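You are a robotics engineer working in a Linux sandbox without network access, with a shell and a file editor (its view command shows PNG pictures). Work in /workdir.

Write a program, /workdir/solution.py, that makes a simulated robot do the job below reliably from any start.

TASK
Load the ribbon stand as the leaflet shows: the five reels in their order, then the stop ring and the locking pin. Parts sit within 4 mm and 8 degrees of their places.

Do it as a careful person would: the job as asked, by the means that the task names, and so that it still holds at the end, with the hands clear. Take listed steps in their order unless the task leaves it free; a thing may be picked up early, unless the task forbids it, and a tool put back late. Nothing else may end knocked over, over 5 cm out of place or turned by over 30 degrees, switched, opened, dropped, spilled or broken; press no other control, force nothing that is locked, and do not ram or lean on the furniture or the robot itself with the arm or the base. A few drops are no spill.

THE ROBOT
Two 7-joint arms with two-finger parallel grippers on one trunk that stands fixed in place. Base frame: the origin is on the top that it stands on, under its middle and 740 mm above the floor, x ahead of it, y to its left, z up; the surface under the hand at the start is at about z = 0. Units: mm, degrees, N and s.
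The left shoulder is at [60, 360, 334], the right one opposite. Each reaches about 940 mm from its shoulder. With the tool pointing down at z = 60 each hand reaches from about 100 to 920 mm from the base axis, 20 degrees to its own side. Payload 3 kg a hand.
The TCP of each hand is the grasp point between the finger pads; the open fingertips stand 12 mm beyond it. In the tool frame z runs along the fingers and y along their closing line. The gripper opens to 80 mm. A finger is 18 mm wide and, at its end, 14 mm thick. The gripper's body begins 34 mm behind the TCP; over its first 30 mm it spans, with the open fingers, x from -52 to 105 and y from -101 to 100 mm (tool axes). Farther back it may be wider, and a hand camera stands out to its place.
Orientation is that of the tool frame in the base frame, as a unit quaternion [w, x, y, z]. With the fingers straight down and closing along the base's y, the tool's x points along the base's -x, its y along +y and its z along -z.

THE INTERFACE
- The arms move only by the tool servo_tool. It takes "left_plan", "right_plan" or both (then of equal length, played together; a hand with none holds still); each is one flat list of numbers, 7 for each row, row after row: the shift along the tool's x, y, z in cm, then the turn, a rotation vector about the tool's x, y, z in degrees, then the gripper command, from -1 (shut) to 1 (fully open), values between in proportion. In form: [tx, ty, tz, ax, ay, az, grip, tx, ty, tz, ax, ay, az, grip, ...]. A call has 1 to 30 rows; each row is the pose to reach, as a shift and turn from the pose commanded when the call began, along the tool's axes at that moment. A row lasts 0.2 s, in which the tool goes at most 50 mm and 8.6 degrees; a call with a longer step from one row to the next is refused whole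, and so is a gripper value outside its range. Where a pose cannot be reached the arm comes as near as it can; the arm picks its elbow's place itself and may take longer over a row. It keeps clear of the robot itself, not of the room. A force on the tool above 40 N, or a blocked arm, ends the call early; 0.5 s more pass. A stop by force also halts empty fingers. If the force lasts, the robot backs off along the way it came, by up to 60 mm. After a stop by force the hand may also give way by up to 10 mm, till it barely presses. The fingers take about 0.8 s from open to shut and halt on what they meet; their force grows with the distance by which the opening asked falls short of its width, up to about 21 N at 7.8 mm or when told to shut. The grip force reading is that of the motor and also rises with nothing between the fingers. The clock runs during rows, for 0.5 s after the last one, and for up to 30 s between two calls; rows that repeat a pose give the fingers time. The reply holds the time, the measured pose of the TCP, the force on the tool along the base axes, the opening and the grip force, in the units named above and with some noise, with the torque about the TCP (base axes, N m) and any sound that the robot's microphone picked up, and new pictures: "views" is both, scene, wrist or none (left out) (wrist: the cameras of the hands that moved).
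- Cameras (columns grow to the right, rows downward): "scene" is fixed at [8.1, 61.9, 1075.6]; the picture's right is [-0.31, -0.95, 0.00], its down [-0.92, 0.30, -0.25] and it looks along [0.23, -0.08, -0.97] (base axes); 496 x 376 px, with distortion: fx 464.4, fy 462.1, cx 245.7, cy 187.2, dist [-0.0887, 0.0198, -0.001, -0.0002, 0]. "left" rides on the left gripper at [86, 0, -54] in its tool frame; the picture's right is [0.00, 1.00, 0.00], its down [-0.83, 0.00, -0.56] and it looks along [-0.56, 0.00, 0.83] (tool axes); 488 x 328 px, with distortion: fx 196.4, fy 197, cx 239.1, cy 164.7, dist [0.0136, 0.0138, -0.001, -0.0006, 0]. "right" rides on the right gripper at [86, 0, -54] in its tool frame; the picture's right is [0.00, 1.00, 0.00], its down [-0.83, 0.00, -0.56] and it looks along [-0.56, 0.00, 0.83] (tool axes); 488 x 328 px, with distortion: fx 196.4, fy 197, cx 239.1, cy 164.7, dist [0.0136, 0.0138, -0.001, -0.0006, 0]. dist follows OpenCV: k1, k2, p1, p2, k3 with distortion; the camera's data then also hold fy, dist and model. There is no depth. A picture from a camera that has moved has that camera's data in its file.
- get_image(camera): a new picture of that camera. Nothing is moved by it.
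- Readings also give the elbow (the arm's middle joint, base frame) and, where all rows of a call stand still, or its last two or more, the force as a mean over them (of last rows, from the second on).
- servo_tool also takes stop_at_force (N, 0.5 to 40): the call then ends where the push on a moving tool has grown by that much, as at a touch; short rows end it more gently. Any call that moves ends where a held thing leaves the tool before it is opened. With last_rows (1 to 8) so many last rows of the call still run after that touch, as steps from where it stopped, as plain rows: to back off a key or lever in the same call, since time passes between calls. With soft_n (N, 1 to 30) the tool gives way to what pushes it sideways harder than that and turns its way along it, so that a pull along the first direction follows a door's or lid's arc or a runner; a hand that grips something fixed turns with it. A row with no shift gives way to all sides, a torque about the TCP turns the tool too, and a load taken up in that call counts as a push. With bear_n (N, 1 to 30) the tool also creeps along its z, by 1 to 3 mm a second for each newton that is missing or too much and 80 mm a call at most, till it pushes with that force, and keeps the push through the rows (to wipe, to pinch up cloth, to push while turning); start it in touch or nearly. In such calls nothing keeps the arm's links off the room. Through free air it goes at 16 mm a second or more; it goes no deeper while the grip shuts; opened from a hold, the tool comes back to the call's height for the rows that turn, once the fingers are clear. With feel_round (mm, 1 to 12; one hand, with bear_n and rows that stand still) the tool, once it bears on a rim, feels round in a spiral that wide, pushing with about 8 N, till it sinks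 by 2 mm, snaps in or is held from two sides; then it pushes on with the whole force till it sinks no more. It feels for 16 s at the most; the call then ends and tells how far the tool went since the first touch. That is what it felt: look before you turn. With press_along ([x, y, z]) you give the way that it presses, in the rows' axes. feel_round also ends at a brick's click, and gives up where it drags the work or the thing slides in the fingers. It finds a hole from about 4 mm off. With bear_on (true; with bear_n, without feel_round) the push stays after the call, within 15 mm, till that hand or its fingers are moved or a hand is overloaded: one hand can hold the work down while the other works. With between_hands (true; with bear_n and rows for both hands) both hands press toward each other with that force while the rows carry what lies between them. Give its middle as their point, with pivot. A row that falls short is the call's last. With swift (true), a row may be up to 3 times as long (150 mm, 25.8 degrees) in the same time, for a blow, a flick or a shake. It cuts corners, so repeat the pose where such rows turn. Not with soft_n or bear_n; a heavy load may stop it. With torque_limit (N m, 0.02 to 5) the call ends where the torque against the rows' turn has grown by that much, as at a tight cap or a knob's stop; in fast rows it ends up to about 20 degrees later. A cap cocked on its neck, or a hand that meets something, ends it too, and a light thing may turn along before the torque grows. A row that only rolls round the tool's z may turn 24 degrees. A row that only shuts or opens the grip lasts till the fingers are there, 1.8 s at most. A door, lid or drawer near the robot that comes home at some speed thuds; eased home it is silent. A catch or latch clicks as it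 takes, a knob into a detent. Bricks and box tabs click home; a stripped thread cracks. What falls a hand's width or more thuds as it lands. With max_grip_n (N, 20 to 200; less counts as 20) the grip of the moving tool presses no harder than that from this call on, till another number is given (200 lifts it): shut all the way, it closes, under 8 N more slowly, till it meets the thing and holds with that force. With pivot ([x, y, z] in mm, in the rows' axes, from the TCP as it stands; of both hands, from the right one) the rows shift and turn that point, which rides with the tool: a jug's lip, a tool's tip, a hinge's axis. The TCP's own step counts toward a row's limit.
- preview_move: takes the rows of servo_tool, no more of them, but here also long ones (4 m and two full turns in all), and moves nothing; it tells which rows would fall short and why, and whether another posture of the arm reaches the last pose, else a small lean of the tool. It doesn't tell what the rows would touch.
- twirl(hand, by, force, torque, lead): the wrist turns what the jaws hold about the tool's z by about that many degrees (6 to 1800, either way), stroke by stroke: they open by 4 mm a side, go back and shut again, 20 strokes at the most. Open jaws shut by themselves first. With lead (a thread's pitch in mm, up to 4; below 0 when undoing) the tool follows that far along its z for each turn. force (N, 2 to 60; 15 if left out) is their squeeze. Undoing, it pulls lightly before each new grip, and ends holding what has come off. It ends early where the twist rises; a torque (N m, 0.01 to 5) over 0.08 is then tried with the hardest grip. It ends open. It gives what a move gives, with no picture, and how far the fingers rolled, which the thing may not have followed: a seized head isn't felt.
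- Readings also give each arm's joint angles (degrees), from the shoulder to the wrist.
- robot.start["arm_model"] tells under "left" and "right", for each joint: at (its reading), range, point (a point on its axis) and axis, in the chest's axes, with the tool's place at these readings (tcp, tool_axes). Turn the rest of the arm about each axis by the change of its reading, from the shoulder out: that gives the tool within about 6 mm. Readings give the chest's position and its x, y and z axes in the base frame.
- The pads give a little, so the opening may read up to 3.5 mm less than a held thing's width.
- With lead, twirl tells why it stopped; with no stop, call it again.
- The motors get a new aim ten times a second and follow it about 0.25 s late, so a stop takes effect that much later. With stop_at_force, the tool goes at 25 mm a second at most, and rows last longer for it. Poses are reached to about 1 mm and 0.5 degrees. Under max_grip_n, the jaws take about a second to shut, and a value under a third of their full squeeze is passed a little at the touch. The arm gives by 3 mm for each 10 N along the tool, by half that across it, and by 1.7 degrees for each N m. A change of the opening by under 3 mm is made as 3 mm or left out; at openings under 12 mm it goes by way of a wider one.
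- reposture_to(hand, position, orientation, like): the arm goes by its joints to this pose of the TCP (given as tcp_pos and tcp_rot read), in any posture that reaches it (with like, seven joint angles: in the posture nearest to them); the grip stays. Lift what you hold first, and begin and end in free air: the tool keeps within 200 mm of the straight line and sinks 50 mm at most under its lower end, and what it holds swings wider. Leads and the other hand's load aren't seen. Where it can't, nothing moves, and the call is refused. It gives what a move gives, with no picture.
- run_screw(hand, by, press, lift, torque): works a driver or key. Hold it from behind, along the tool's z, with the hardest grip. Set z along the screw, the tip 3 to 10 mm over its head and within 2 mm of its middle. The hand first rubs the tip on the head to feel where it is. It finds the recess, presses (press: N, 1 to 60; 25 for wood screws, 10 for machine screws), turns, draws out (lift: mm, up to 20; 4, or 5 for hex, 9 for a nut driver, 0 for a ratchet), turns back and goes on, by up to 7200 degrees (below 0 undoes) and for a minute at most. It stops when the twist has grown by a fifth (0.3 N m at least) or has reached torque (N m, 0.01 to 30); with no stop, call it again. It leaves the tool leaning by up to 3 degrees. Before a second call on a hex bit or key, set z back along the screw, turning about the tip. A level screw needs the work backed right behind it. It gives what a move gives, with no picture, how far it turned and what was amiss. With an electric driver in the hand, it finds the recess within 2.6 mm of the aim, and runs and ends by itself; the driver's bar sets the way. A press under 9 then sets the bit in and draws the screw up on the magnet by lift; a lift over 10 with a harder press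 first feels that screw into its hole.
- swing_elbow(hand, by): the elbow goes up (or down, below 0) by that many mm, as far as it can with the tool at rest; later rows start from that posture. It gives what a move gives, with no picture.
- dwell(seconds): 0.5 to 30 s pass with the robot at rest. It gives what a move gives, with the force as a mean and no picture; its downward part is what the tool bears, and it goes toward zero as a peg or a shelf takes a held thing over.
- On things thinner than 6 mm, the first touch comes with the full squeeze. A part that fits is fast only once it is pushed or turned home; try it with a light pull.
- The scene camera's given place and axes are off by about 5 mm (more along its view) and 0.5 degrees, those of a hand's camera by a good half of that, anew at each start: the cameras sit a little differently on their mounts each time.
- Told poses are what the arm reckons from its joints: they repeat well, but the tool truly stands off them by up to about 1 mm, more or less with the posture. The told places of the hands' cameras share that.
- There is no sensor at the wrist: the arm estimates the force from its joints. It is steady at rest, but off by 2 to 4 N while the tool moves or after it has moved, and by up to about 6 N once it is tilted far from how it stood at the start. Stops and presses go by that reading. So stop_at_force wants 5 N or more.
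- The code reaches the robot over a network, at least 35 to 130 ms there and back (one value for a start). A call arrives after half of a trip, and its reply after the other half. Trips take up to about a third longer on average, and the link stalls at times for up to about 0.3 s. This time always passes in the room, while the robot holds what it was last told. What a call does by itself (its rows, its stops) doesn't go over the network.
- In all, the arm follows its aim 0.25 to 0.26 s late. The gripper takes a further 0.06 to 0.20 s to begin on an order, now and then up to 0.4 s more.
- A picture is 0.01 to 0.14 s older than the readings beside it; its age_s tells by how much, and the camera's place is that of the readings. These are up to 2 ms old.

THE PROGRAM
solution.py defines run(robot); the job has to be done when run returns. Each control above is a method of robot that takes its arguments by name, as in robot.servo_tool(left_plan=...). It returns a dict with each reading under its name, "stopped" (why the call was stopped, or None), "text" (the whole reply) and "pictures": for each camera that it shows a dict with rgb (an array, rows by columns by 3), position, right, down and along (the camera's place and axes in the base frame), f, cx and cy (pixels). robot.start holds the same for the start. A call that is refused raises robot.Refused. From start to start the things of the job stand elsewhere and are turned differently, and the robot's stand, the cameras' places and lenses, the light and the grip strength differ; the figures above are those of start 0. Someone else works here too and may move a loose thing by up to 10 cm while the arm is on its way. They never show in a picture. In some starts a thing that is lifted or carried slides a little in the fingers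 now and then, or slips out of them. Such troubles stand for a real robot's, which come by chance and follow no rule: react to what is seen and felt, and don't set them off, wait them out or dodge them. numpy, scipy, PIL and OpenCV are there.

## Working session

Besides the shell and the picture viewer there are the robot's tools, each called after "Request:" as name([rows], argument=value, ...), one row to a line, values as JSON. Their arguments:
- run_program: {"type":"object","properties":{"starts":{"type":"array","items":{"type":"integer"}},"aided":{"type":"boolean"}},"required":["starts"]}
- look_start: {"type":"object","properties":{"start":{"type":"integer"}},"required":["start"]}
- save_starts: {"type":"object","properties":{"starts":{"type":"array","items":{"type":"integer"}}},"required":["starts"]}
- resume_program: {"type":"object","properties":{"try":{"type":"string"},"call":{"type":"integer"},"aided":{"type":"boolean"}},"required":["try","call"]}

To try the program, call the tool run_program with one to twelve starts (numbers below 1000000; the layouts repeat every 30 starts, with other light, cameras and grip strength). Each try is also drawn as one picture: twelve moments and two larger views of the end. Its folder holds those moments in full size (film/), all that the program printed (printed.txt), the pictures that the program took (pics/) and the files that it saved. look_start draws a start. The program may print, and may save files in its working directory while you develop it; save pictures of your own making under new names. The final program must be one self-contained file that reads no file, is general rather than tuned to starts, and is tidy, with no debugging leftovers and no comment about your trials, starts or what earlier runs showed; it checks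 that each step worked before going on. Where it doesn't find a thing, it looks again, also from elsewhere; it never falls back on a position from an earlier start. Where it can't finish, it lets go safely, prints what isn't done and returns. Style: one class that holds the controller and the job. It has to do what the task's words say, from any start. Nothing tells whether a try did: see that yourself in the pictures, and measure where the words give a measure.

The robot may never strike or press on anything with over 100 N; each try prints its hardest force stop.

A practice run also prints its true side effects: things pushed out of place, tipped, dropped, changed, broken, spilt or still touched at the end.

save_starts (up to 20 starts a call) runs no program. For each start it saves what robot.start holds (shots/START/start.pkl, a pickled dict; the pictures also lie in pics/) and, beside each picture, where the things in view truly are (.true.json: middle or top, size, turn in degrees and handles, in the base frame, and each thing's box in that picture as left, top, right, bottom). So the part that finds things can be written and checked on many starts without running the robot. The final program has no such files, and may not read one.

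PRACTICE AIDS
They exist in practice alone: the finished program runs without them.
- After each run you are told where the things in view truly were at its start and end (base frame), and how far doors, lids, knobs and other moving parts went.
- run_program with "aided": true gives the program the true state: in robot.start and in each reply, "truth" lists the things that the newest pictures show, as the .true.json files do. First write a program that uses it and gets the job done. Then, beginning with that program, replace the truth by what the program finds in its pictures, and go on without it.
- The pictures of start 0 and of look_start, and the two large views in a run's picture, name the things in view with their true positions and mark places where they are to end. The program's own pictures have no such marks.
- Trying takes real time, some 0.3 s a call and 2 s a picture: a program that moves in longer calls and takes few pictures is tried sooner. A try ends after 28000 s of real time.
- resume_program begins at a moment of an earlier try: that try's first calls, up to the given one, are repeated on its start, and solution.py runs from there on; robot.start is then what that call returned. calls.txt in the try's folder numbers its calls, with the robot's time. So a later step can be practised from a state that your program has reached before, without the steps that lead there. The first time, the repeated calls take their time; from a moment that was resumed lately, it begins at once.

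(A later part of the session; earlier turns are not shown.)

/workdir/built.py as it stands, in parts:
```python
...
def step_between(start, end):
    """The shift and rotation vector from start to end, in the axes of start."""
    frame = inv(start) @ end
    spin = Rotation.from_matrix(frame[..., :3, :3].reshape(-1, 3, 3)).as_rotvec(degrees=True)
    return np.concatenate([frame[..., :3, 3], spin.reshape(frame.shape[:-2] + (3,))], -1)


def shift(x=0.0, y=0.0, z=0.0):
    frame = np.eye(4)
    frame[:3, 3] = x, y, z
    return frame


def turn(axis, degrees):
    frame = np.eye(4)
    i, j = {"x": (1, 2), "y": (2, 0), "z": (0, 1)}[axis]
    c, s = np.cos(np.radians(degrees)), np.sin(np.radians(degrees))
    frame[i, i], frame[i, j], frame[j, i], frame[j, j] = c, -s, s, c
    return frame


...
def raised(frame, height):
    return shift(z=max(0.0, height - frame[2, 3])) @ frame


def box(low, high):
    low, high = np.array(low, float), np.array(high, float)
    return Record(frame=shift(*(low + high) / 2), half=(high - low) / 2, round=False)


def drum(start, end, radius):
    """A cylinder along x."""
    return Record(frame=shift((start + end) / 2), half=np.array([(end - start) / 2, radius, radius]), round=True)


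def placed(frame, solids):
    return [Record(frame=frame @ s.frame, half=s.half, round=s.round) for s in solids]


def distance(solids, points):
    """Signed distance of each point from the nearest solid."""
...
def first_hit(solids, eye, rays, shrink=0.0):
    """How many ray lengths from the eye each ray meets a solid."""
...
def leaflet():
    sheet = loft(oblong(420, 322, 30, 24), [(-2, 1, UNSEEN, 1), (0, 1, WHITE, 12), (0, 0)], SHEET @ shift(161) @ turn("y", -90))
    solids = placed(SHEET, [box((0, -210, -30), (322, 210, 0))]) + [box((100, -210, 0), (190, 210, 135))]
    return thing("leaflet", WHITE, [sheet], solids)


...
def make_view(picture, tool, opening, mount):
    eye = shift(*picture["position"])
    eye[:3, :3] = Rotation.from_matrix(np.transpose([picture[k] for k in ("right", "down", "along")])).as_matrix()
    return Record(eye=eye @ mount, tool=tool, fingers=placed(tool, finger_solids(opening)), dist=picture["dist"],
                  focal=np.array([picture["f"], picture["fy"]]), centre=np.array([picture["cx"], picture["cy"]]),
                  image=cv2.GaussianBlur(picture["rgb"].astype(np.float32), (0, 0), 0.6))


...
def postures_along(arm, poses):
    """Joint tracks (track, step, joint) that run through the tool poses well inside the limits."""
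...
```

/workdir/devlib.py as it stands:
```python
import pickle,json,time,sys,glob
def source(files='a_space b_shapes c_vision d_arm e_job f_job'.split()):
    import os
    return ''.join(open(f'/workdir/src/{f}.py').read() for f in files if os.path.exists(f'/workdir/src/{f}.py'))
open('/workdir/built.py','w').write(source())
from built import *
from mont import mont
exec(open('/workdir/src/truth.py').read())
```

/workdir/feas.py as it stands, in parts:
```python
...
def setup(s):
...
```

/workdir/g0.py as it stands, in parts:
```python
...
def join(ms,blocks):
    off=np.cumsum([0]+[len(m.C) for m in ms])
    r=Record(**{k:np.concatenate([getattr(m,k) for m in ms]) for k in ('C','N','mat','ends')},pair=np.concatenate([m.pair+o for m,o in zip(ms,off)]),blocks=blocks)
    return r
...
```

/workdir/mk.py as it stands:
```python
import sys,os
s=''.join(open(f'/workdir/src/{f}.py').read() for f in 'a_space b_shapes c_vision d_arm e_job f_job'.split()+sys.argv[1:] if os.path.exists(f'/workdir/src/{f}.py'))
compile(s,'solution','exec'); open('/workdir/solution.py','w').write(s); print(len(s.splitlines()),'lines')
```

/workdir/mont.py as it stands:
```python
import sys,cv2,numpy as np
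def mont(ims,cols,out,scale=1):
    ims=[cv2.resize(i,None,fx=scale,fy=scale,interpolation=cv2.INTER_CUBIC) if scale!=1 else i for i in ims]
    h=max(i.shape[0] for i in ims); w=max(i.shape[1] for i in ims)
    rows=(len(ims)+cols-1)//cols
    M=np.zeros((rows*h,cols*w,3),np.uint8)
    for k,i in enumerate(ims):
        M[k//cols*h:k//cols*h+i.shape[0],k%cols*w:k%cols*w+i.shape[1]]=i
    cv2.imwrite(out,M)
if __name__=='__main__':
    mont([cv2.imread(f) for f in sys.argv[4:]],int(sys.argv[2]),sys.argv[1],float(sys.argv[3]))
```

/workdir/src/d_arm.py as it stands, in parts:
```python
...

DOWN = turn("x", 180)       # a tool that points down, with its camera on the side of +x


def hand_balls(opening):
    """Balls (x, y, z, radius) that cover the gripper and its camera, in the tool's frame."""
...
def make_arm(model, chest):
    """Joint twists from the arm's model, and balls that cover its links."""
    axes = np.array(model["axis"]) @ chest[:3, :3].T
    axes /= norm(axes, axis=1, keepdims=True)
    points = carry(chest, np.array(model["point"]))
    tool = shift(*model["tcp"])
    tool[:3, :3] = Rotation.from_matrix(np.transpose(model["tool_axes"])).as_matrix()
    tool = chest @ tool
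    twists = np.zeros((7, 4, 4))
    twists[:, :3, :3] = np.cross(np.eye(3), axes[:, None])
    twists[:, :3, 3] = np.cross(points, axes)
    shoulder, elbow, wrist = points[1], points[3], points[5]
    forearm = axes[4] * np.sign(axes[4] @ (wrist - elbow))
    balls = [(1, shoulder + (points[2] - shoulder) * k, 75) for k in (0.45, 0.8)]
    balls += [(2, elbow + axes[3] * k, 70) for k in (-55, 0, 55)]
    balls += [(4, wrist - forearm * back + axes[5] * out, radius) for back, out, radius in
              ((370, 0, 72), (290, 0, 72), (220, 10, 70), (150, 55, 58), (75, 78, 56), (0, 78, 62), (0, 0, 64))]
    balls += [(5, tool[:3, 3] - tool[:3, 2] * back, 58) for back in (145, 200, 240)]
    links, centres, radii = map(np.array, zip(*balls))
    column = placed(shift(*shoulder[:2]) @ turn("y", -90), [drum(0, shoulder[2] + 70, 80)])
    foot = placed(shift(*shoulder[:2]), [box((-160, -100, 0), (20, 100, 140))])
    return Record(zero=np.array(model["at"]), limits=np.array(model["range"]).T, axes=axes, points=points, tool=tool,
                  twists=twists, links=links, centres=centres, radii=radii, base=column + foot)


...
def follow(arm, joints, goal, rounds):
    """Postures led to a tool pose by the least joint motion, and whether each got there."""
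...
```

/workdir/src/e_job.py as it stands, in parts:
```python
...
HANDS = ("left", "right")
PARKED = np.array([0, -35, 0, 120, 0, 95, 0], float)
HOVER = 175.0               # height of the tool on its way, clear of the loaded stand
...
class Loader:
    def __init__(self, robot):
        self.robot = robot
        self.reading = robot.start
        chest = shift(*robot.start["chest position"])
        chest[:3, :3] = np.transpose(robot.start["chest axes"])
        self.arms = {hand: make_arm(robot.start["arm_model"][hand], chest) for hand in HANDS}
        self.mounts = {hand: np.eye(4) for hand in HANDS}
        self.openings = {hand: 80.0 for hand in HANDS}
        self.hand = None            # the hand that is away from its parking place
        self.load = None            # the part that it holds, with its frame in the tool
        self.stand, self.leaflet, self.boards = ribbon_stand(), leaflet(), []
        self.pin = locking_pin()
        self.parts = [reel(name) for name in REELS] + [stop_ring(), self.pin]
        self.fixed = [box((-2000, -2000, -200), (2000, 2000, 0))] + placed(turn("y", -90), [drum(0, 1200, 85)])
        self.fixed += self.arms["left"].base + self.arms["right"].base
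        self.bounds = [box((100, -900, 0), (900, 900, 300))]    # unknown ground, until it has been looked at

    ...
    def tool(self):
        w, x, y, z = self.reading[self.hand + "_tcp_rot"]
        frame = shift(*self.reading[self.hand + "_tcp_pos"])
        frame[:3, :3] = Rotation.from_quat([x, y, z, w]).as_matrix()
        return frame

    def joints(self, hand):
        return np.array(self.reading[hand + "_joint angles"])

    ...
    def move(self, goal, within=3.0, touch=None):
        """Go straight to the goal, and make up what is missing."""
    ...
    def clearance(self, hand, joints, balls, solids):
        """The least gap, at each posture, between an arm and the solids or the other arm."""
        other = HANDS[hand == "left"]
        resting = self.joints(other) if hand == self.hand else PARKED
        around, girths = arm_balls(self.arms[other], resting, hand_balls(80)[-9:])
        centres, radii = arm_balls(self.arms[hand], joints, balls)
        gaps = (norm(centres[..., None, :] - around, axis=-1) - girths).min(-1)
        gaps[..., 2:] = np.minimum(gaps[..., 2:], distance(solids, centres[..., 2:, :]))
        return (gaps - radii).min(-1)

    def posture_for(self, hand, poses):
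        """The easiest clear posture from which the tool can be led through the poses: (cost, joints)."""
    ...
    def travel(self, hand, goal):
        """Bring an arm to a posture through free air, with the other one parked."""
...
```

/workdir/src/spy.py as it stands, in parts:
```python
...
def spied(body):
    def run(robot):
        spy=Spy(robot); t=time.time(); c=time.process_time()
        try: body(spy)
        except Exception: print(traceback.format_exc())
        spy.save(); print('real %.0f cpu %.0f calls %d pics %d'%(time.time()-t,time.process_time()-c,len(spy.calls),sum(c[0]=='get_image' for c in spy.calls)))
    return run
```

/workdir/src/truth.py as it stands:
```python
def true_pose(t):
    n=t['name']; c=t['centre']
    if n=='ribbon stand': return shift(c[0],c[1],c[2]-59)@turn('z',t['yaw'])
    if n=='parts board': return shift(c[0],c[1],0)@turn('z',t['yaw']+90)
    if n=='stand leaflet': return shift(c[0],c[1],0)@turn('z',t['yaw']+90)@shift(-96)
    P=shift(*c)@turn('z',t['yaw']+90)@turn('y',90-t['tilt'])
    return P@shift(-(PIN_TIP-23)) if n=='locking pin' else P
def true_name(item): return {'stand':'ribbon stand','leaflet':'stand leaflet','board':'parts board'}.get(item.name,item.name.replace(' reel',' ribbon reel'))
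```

View /workdir/v/a.png

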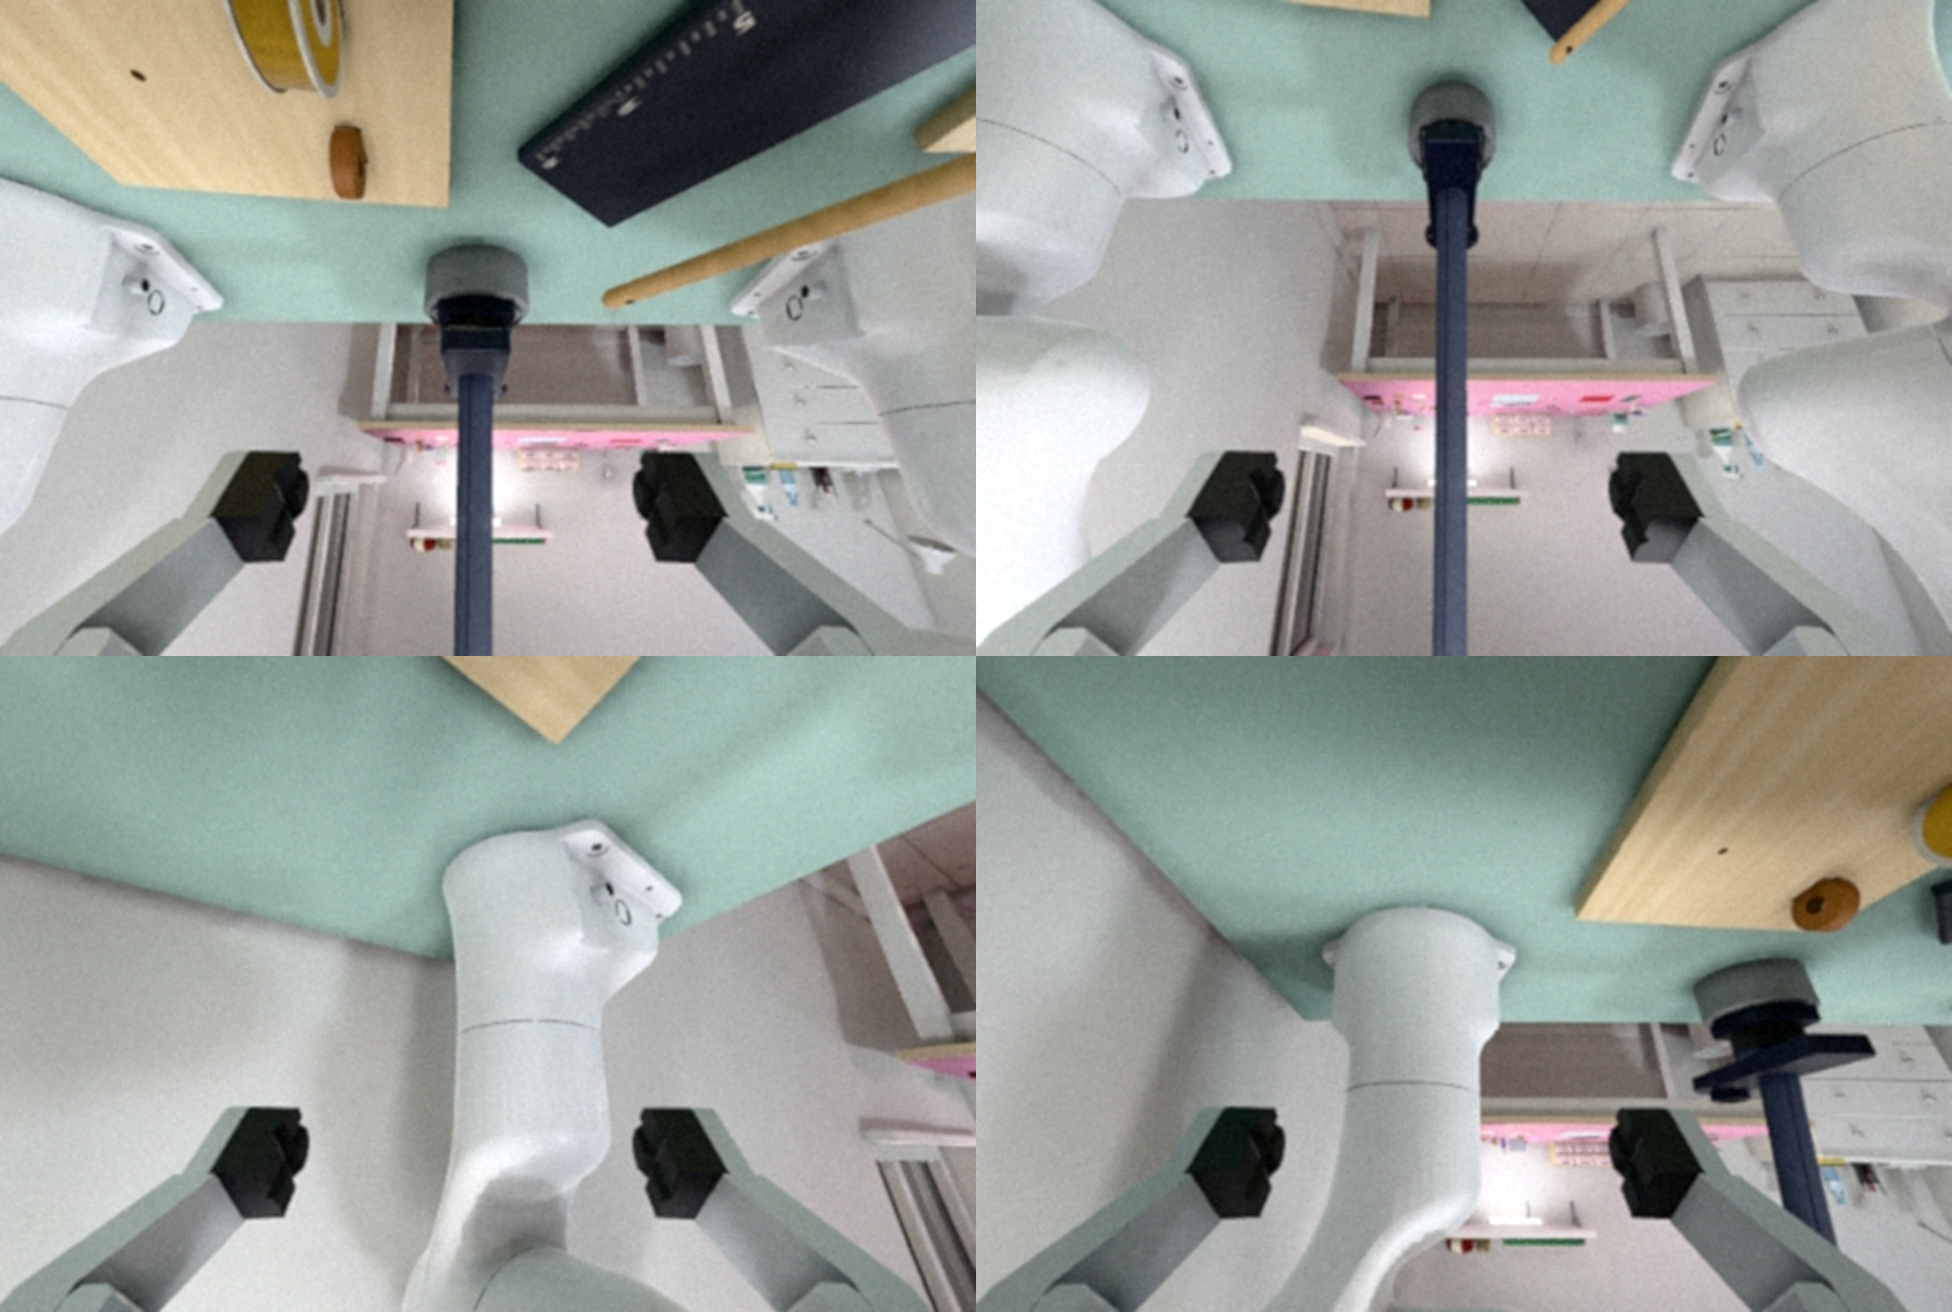

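```bash
cd /workdir; cat >> devlib.py <<'E'
def view_of(pic,tool=np.eye(4),opening=80,mount=np.eye(4)):
    v=make_view(pic,tool,opening,mount); v.rgb=pic['rgb']; return v
def grid_rays(v,sc=2):
    H,W=v.image.shape[:2]; uv=np.stack(np.meshgrid((np.arange(W*sc)+.5)/sc-.5,(np.arange(H*sc)+.5)/sc-.5),-1)
    K=np.array([[v.focal[0],0,v.centre[0]],[0,v.focal[1],v.centre[1]],[0,0,1]])
    p=cv2.undistortPoints(uv.reshape(-1,1,2),K,np.array(v.dist)).reshape(uv.shape)
    return np.dstack([p,np.ones(p.shape[:2])])@v.eye[:3,:3].T
def big(v,sc=2): return cv2.resize(v.rgb[:,:,::-1],None,fx=sc,fy=sc,interpolation=cv2.INTER_CUBIC)
def overlay(v,solids,sc=2,im=None,col=(255,0,255)):
    im=big(v,sc) if im is None else im; R=grid_rays(v,sc)
    for s in solids:
        m=np.isfinite(first_hit([s],v.eye[:3,3],R)).astype(np.uint8); im[(m-cv2.erode(m,np.ones((3,3))))>0]=col
    return im
E
python3 - <<'E'
from devlib import *
st,C=pickle.load(open('runs/008_start27/calls.pkl','rb'))
P=[r['pictures'][k['camera']] for n,k,r in C if n=='get_image']+[pickle.load(open(f'shots/{s}/start.pkl','rb'))['pictures']['scene'] for s in (17,3)]
up=turn('y',-90)
S=placed(up,[drum(0,40,46)])+[box((-70,-26,85),(62,26,105)),box((-18,-15,100),(18,15,900))]
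S+=placed(shift(60,360)@up,[drum(0,70,72),drum(70,260,58)])
mont([overlay(view_of(p),S) for p in P],2,'v/a.png')
E
```

```text
(no output)
```

View /workdir/v/a.png

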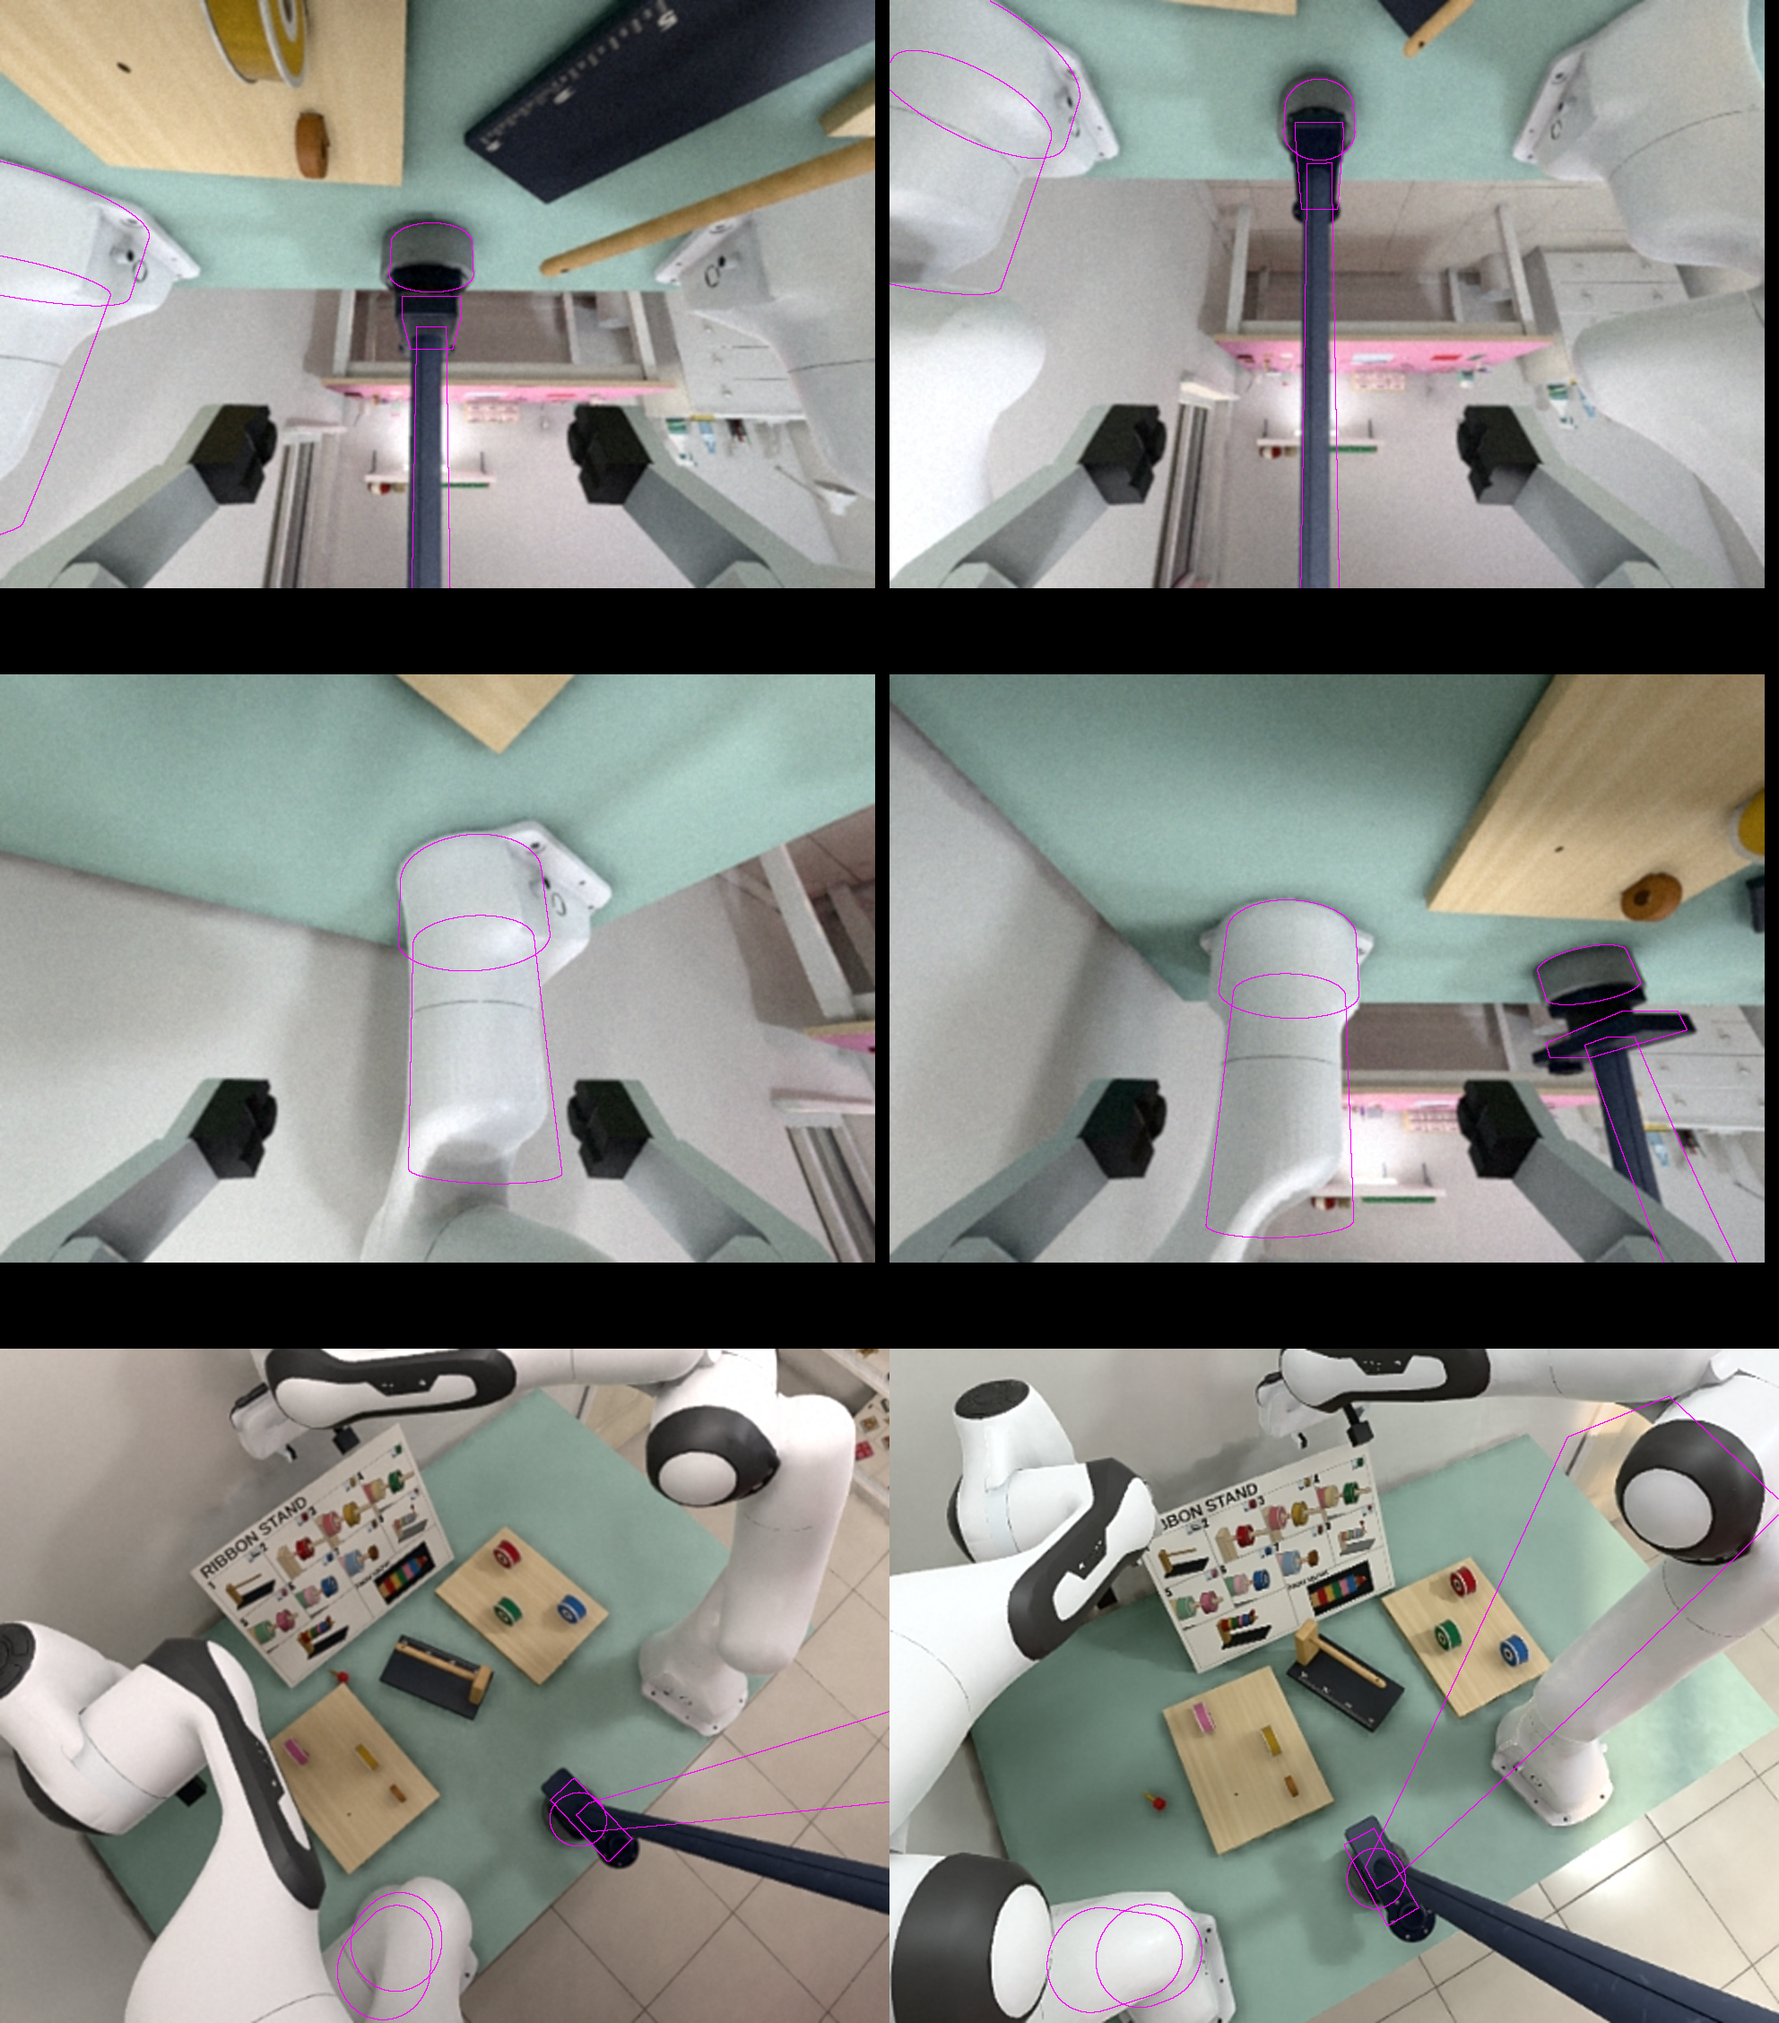

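```bash
cd /workdir
python3 - <<'E'
import re
p='src/e_job.py'; s=open(p).read()
s=s.replace("PARKED = np.array([0, -35, 0, 120, 0, 95, 0], float)","PARKED = np.array([0, -45, 0, 100, 0, 125, 0], float)")
s=s.replace(""" + placed(turn("y", -90), [drum(0, 1200, 85)])
        self.fixed += self""",""" + MAST + self""")
open(p,'w').write(s)
p='src/d_arm.py'; s=open(p).read()
s=s.replace("""DOWN = turn("x", 180)       # a tool that points down, with its camera on the side of +x
""","""DOWN = turn("x", 180)       # a tool that points down, with its camera on the side of +x
UPRIGHT = turn("y", -90)
MAST = placed(UPRIGHT, [drum(0, 45, 54)]) + [box((-100, -30, 0), (82, 30, 110)), box((-300, -20, 0), (20, 20, 1200))]
""")
s=s.replace("""    column = placed(shift(*shoulder[:2]) @ turn("y", -90), [drum(0, shoulder[2] + 70, 80)])
""","""    column = placed(shift(*shoulder[:2]) @ UPRIGHT, [drum(0, 70, 74), drum(70, shoulder[2] + 70, 61)])
""")
s=s.replace("""    balls = [(1, shoulder + (points[2] - shoulder) * k, 75) for k in (0.45, 0.8)]
""","""    balls = [(0, shoulder + axes[1] * k, 68) for k in (-62, 62)]
    balls += [(1, shoulder + (points[2] - shoulder) * k, 72) for k in (0.45, 0.8)]
""")
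open(p,'w').write(s)
p='src/e_job.py'; s=open(p).read()
s=s.replace("gaps[..., 2:] = np.minimum(gaps[..., 2:], distance(solids, centres[..., 2:, :]))","gaps[..., 4:] = np.minimum(gaps[..., 4:], distance(solids, centres[..., 4:, :]))")
open(p,'w').write(s)
E
cat > src/x1.py <<'E'
def body(robot):
    L=Loader(robot); L.bounds=[box((100,-900,0),(900,900,130))]
    L.leaflet.pose=true_pose(robot.truth['stand leaflet'])
    for h in HANDS:
        L.hand=h; L.move(raised(L.tool(),400))
    for h in HANDS:
        L.hand=h; L.travel(h,PARKED)
    L.hand=None
    def go(h,p,yaw,tilt,roll=0):
        T=shift(*p)@turn('z',yaw)@turn('x',roll)@turn('y',-tilt)@DOWN
        c,q=L.posture_for(h,[T]); print(h,p,yaw,tilt,roll,round(c,1))
        if q is None: return
        L.travel(h,q); robot.get_image(camera=h); return T
    def probe(h,p,yaw,tilt,roll,z,d):
        T=go(h,p,yaw,tilt,roll)
        if T is None: return
        P=[shift(d[0]*k,d[1]*k,z-p[2])@T for k in range(29)]
        plan=[float(v) for G in P for s in [step_between(L.tool(),G)] for v in (*s[:3]/10,*s[3:],1)]
        print(robot.preview_move(**{h+'_plan':plan})['text'][:420])
        q=L.joints(h)[None]; out=[]
        for k,G in enumerate(P):
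            q,ok=follow(L.arms[h],q,G,8); out.append('%d:%d%s'%(k+1,L.clearance(h,q,hand_balls(80),L.fixed[1:])[0],'' if ok[0] else '!'))
        print(' '.join(out))
    probe('right',(280,0,200),90,0,0,96,(-6,0))
    probe('right',(280,0,200),90,0,0,39,(-6,0))
    probe('right',(250,0,200),180,0,0,96,(-6,0))
    probe('right',(240,-160,200),-41,0,0,96,(-6,5.2))
    probe('right',(400,-400,200),90,0,0,39,(-8,0))
    probe('right',(400,-400,200),90,0,-24,39,(-8,0))
    probe('right',(400,-400,200),90,0,24,39,(-8,0))
    probe('left',(330,-400,200),90,0,0,39,(-6,0))
    probe('left',(330,-400,200),90,0,24,39,(-6,0))
    probe('left',(330,-400,200),0,0,0,55,(-6,0))
    probe('left',(240,-160,200),-41,0,0,96,(-6,5.2))
    for h,y in (('left',380),('left',130),('right',-130),('right',-400)): go(h,(330,y,380),180,28)
    L.travel(L.hand,PARKED); robot.get_image(camera='scene')
run=spied(body)
E
python3 mk.py truth spy x1
```

```text
757 lines
```

Request:
run_program(starts=[27], aided=true)

```text
start 27: the program ran to its end; ended at 70 s after 52 calls; force stops 0; side effects: none; picture: runs/009_start27/film.png
truly, at the start (base frame, mm): ribbon stand middle [197.0, -127.0, 59.0], turned 139.0 degrees; red ribbon reel middle [385.0, -407.0, 39.0], turned 179.0 degrees; gold ribbon reel middle [255.0, 64.0, 39.0], turned 175.0 degrees; green ribbon reel middle [302.0, -315.0, 39.0], turned 179.0 degrees; pink ribbon reel middle [352.0, 146.0, 39.0], turned 175.0 degrees; blue ribbon reel middle [215.0, -403.0, 39.0], turned 179.0 degrees; stop ring middle [170.0, 71.0, 30.0], turned 175.0 degrees; locking pin middle [508.0, 271.0, 10.0], turned 130.0 degrees; stand leaflet middle [562.0, -170.0, 133.0], turned -91.0 degrees; parts board middle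 [264.0, 113.0, 8.0], turned -95.0 degrees; parts board middle [301.0, -360.0, 8.0], turned -91.0 degrees
truly, at the end (base frame, mm): ribbon stand middle [197.0, -127.0, 59.0], turned 139.0 degrees; red ribbon reel middle [385.0, -407.0, 39.0], turned 179.0 degrees; gold ribbon reel middle [255.0, 64.0, 39.0], turned 175.0 degrees; green ribbon reel middle [302.0, -315.0, 39.0], turned 179.0 degrees; pink ribbon reel middle [352.0, 146.0, 39.0], turned 175.0 degrees; blue ribbon reel middle [215.0, -403.0, 39.0], turned 179.0 degrees; stop ring middle [170.0, 71.0, 30.0], turned 175.0 degrees; locking pin middle [508.0, 271.0, 10.0], turned 130.0 degrees
2 3:77 4:72 5:67 6:62 7:56 8:50 9:44 10:38 11:32 12:26 13:20 14:14 15:8 16:2 17:-3 18:-9 19:-15 20:-21 21:-27 22:-33 23:-39 24:-40 25:-40 26:-40 27:-40 28:-40 29:-40
right (250, 0, 200) 180 0 0 0.7
right hand would fall short: row 25, 26, 27, 28, 29 (row 25: the arm would meet the robot's body; short by 8.0 mm and 0.0 degrees; no clear posture reaches the last pose from here; it does with the tool turned by [-21.0, 21.0, 0.0] degrees about the base axes)
1:59 2:54 3:49 4:44 5:39 6:34 7:30 8:26 9:21 10:17 11:13 12:10 13:6 14:3 15:1 16:-1 17:-3 18:-5 19:-6 20:-7 21:-7 22:-7 23:-12 24:-18 25:-24 26:-30 27:-36 28:-42 29:-43
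right (240, -160, 200) -41 0 0 inf
right (400, -400, 200) 90 0 0 2.1
right hand would fall short: row 20, 21, 22, 23, 24, 25, 26, 27, 28, 29 (row 20: the arm would meet the robot's body; short by 10.0 mm and 0.0 degrees; no clear posture reaches the last pose from here)
1:120 2:115 3:110 4:105 5:97 6:89 7:81 8:73 9:68! 10:69! 11:70! 12:71! 13:72! 14:73! 15:75! 16:77! 17:79! 18:81! 19:81! 20:79! 21:76! 22:64! 23:21! 24:-7! 25:-6! 26:15! 27:-35! 28:32! 29:-37!
right (400, -400, 200) 90 0 -24 5.1
right hand would fall short: row 1, 2, 3, 4, 5, 6, 7, 8, 9, 10, 11, 12, 13, 14, 15, 16, 17, 18, 19, 20, 21, 22, 23, 24, 25, 26, 27, 28, 29 (row 1: joint 7 at its end (1 is at the shoulder); short by 117.0 mm and 0.0 degrees; no clear posture reaches the last pose from here)
1:126 2:118 3:110 4:102 5:94 6:87 7:79! 8:71! 9:64! 10:56! 11:48! 12:40! 13:33! 14:25! 15:18! 16:10! 17:3! 18:-3! 19:-4! 20:-4! 21:-5! 22:-6! 23:-8! 24:-11! 25:-15! 26:-30! 27:-40! 28:-44! 29:-50!
right (400, -400, 200) 90 0 24 0.7
right hand would fall short: row 23, 24, 25, 26, 27, 28, 29 (row 23: the arm would meet the robot's body; short by 7.0 mm and 0.0 degrees; no clear posture reaches the last pose from here)
1:165 2:164 3:159 4:154 5:149 6:145 7:140 8:135 9:130 10:124 11:116 12:109 13:101 14:94 15:87 16:80 17:73 18:65 19:57 20:57! 21:61! 22:66! 23:68! 24:65! 25:62! 26:59! 27:55! 28:51! 29:46!
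left (330, -400, 200) 90 0 0 inf
left (330, -400, 200) 90 0 24 inf
left (330, -400, 200) 0 0 0 inf
left (240, -160, 200) -41 0 0 0.4
every row is in reach
1:77 2:79 3:77 4:75 5:73 6:71 7:69 8:67 9:66 10:65 11:64 12:63 13:61 14:55 15:48 16:42 17:37 18:32 19:28 20:25 21:24 22:21 23:17 24:15 25:13 26:11 27:6 28:0 29:-5
left (330, 380, 380) 180 28 0 0.4
left (330, 130, 380) 180 28 0 0.3
right (330, -130, 380) 180 28 0 0.2
right (330, -400, 380) 180 28 0 0.1
real 38 cpu 2 calls 52 pics 12
```

```bash
cd /workdir; head -14 runs/009_start27/printed.txt; ls src runs
```

```text
right (280, 0, 200) 90 0 0 1.6
every row is in reach
1:122! 2:97! 3:87! 4:80! 5:75! 6:69! 7:63! 8:58! 9:53! 10:47! 11:42! 12:38! 13:33! 14:29! 15:25! 16:21! 17:19! 18:17! 19:16! 20:16! 21:16! 22:16! 23:13! 24:9! 25:6! 26:2! 27:-1! 28:-5! 29:-8!
right (280, 0, 200) 90 0 0 1.1
right hand would fall short: row 26, 27, 28, 29 (row 26: the arm would meet the robot's body; short by 5.0 mm and 0.0 degrees; no clear posture reaches the last pose from here; it does with the tool turned by [0.0, 15.0, 0.0] degrees about the base axes)
1:87! 2:82 3:77 4:72 5:67 6:62 7:56 8:50 9:44 10:38 11:32 12:26 13:20 14:14 15:8 16:2 17:-3 18:-9 19:-15 20:-21 21:-27 22:-33 23:-39 24:-40 25:-40 26:-40 27:-40 28:-40 29:-40
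right (250, 0, 200) 180 0 0 0.7
right hand would fall short: row 25, 26, 27, 28, 29 (row 25: the arm would meet the robot's body; short by 8.0 mm and 0.0 degrees; no clear posture reaches the last pose from here; it does with the tool turned by [-21.0, 21.0, 0.0] degrees about the base axes)
1:59 2:54 3:49 4:44 5:39 6:34 7:30 8:26 9:21 10:17 11:13 12:10 13:6 14:3 15:1 16:-1 17:-3 18:-5 19:-6 20:-7 21:-7 22:-7 23:-12 24:-18 25:-24 26:-30 27:-36 28:-42 29:-43
right (240, -160, 200) -41 0 0 inf
right (400, -400, 200) 90 0 0 2.1
right hand would fall short: row 20, 21, 22, 23, 24, 25, 26, 27, 28, 29 (row 20: the arm would meet the robot's body; short by 10.0 mm and 0.0 degrees; no clear posture reaches the last pose from here)
1:120 2:115 3:110 4:105 5:97 6:89 7:81 8:73 9:68! 10:69! 11:70! 12:71! 13:72! 14:73! 15:75! 16:77! 17:79! 18:81! 19:81! 20:79! 21:76! 22:64! 23:21! 24:-7! 25:-6! 26:15! 27:-35! 28:32! 29:-37!
right (400, -400, 200) 90 0 -24 5.1
runs:
003_start1
004_start2
005_start25
006_start0
007_start1
008_start27
009_start27

src:
a_space.py
b_shapes.py
c_vision.py
d_arm.py
e_job.py
spy.py
truth.py
x1.py
```

```bash
cd /workdir; export OMP_NUM_THREADS=1 OPENBLAS_NUM_THREADS=1; python3 - <<'E'
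from feas import *
L=setup(27); arm=L.arms['left']
for p,yaw in (((330,-400,200),90),((215,-403,175),90),((215,-403,39),90),((215,-403,39),-90),((215,-403,55),0),((215,-403,55),180)):
    T=shift(*p)@turn('z',yaw)@DOWN
    tr=postures_along(arm,[T]); print(p,yaw,tr.shape)
    if len(tr):
        g=L.clearance('left',tr[:,0],hand_balls(70),L.fixed[1:]); print(np.c_[tr[:,0],g].round()[np.argsort(-g)[:4]])
E
```

```text
(330, -400, 200) 90 (0, 1, 7)
(215, -403, 175) 90 (19, 2, 7)
[[ 69.  55.  16.  58. -14.  68.  -6.  -7.]
 [ 54.  64.  49.  56. -45.  75.   4.  -7.]
 [ 71.  55.  13.  58. -12.  68.  -7.  -7.]
 [ 63.  57.  27.  58. -24.  70.  -2.  -7.]]
(215, -403, 39) 90 (20, 2, 7)
[[ 67.  69.  21.  55. -22.  59.  -3.  -7.]
 [ 71.  67.  13.  56. -14.  58.  -6.  -7.]
 [ 59.  73.  37.  54. -40.  63.   2.  -7.]
 [ 70.  68.  15.  56. -16.  58.  -5.  -7.]]
(215, -403, 39) -90 (13, 2, 7)
[[  65.   69.   24.   55.  -26.   60. -182.   -7.]
 [  60.   73.   36.   54.  -39.   63. -178.   -7.]
 [  74.   67.    8.   56.   -9.   58. -188.   -7.]
 [  53.   79.   53.   53.  -57.   69. -174.   -7.]]
(215, -403, 55) 0 (18, 2, 7)
[[ 52.  79.  57.  54. -61.  71. -83.  35.]
 [ 55.  75.  46.  55. -49.  67. -85.  35.]
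 [ 58.  72.  40.  55. -43.  65. -87.  35.]
 [ 60.  71.  36.  56. -38.  64. -88.  35.]]
(215, -403, 55) 180 (18, 2, 7)
[[ 59.  71.  37.  55. -40.  64.  93.  -4.]
 [ 72.  65.  12.  57. -12.  59.  83.  -4.]
 [ 68.  66.  18.  57. -20.  60.  86.  -4.]
 [ 54.  77.  51.  54. -54.  69.  96.  -4.]]
```

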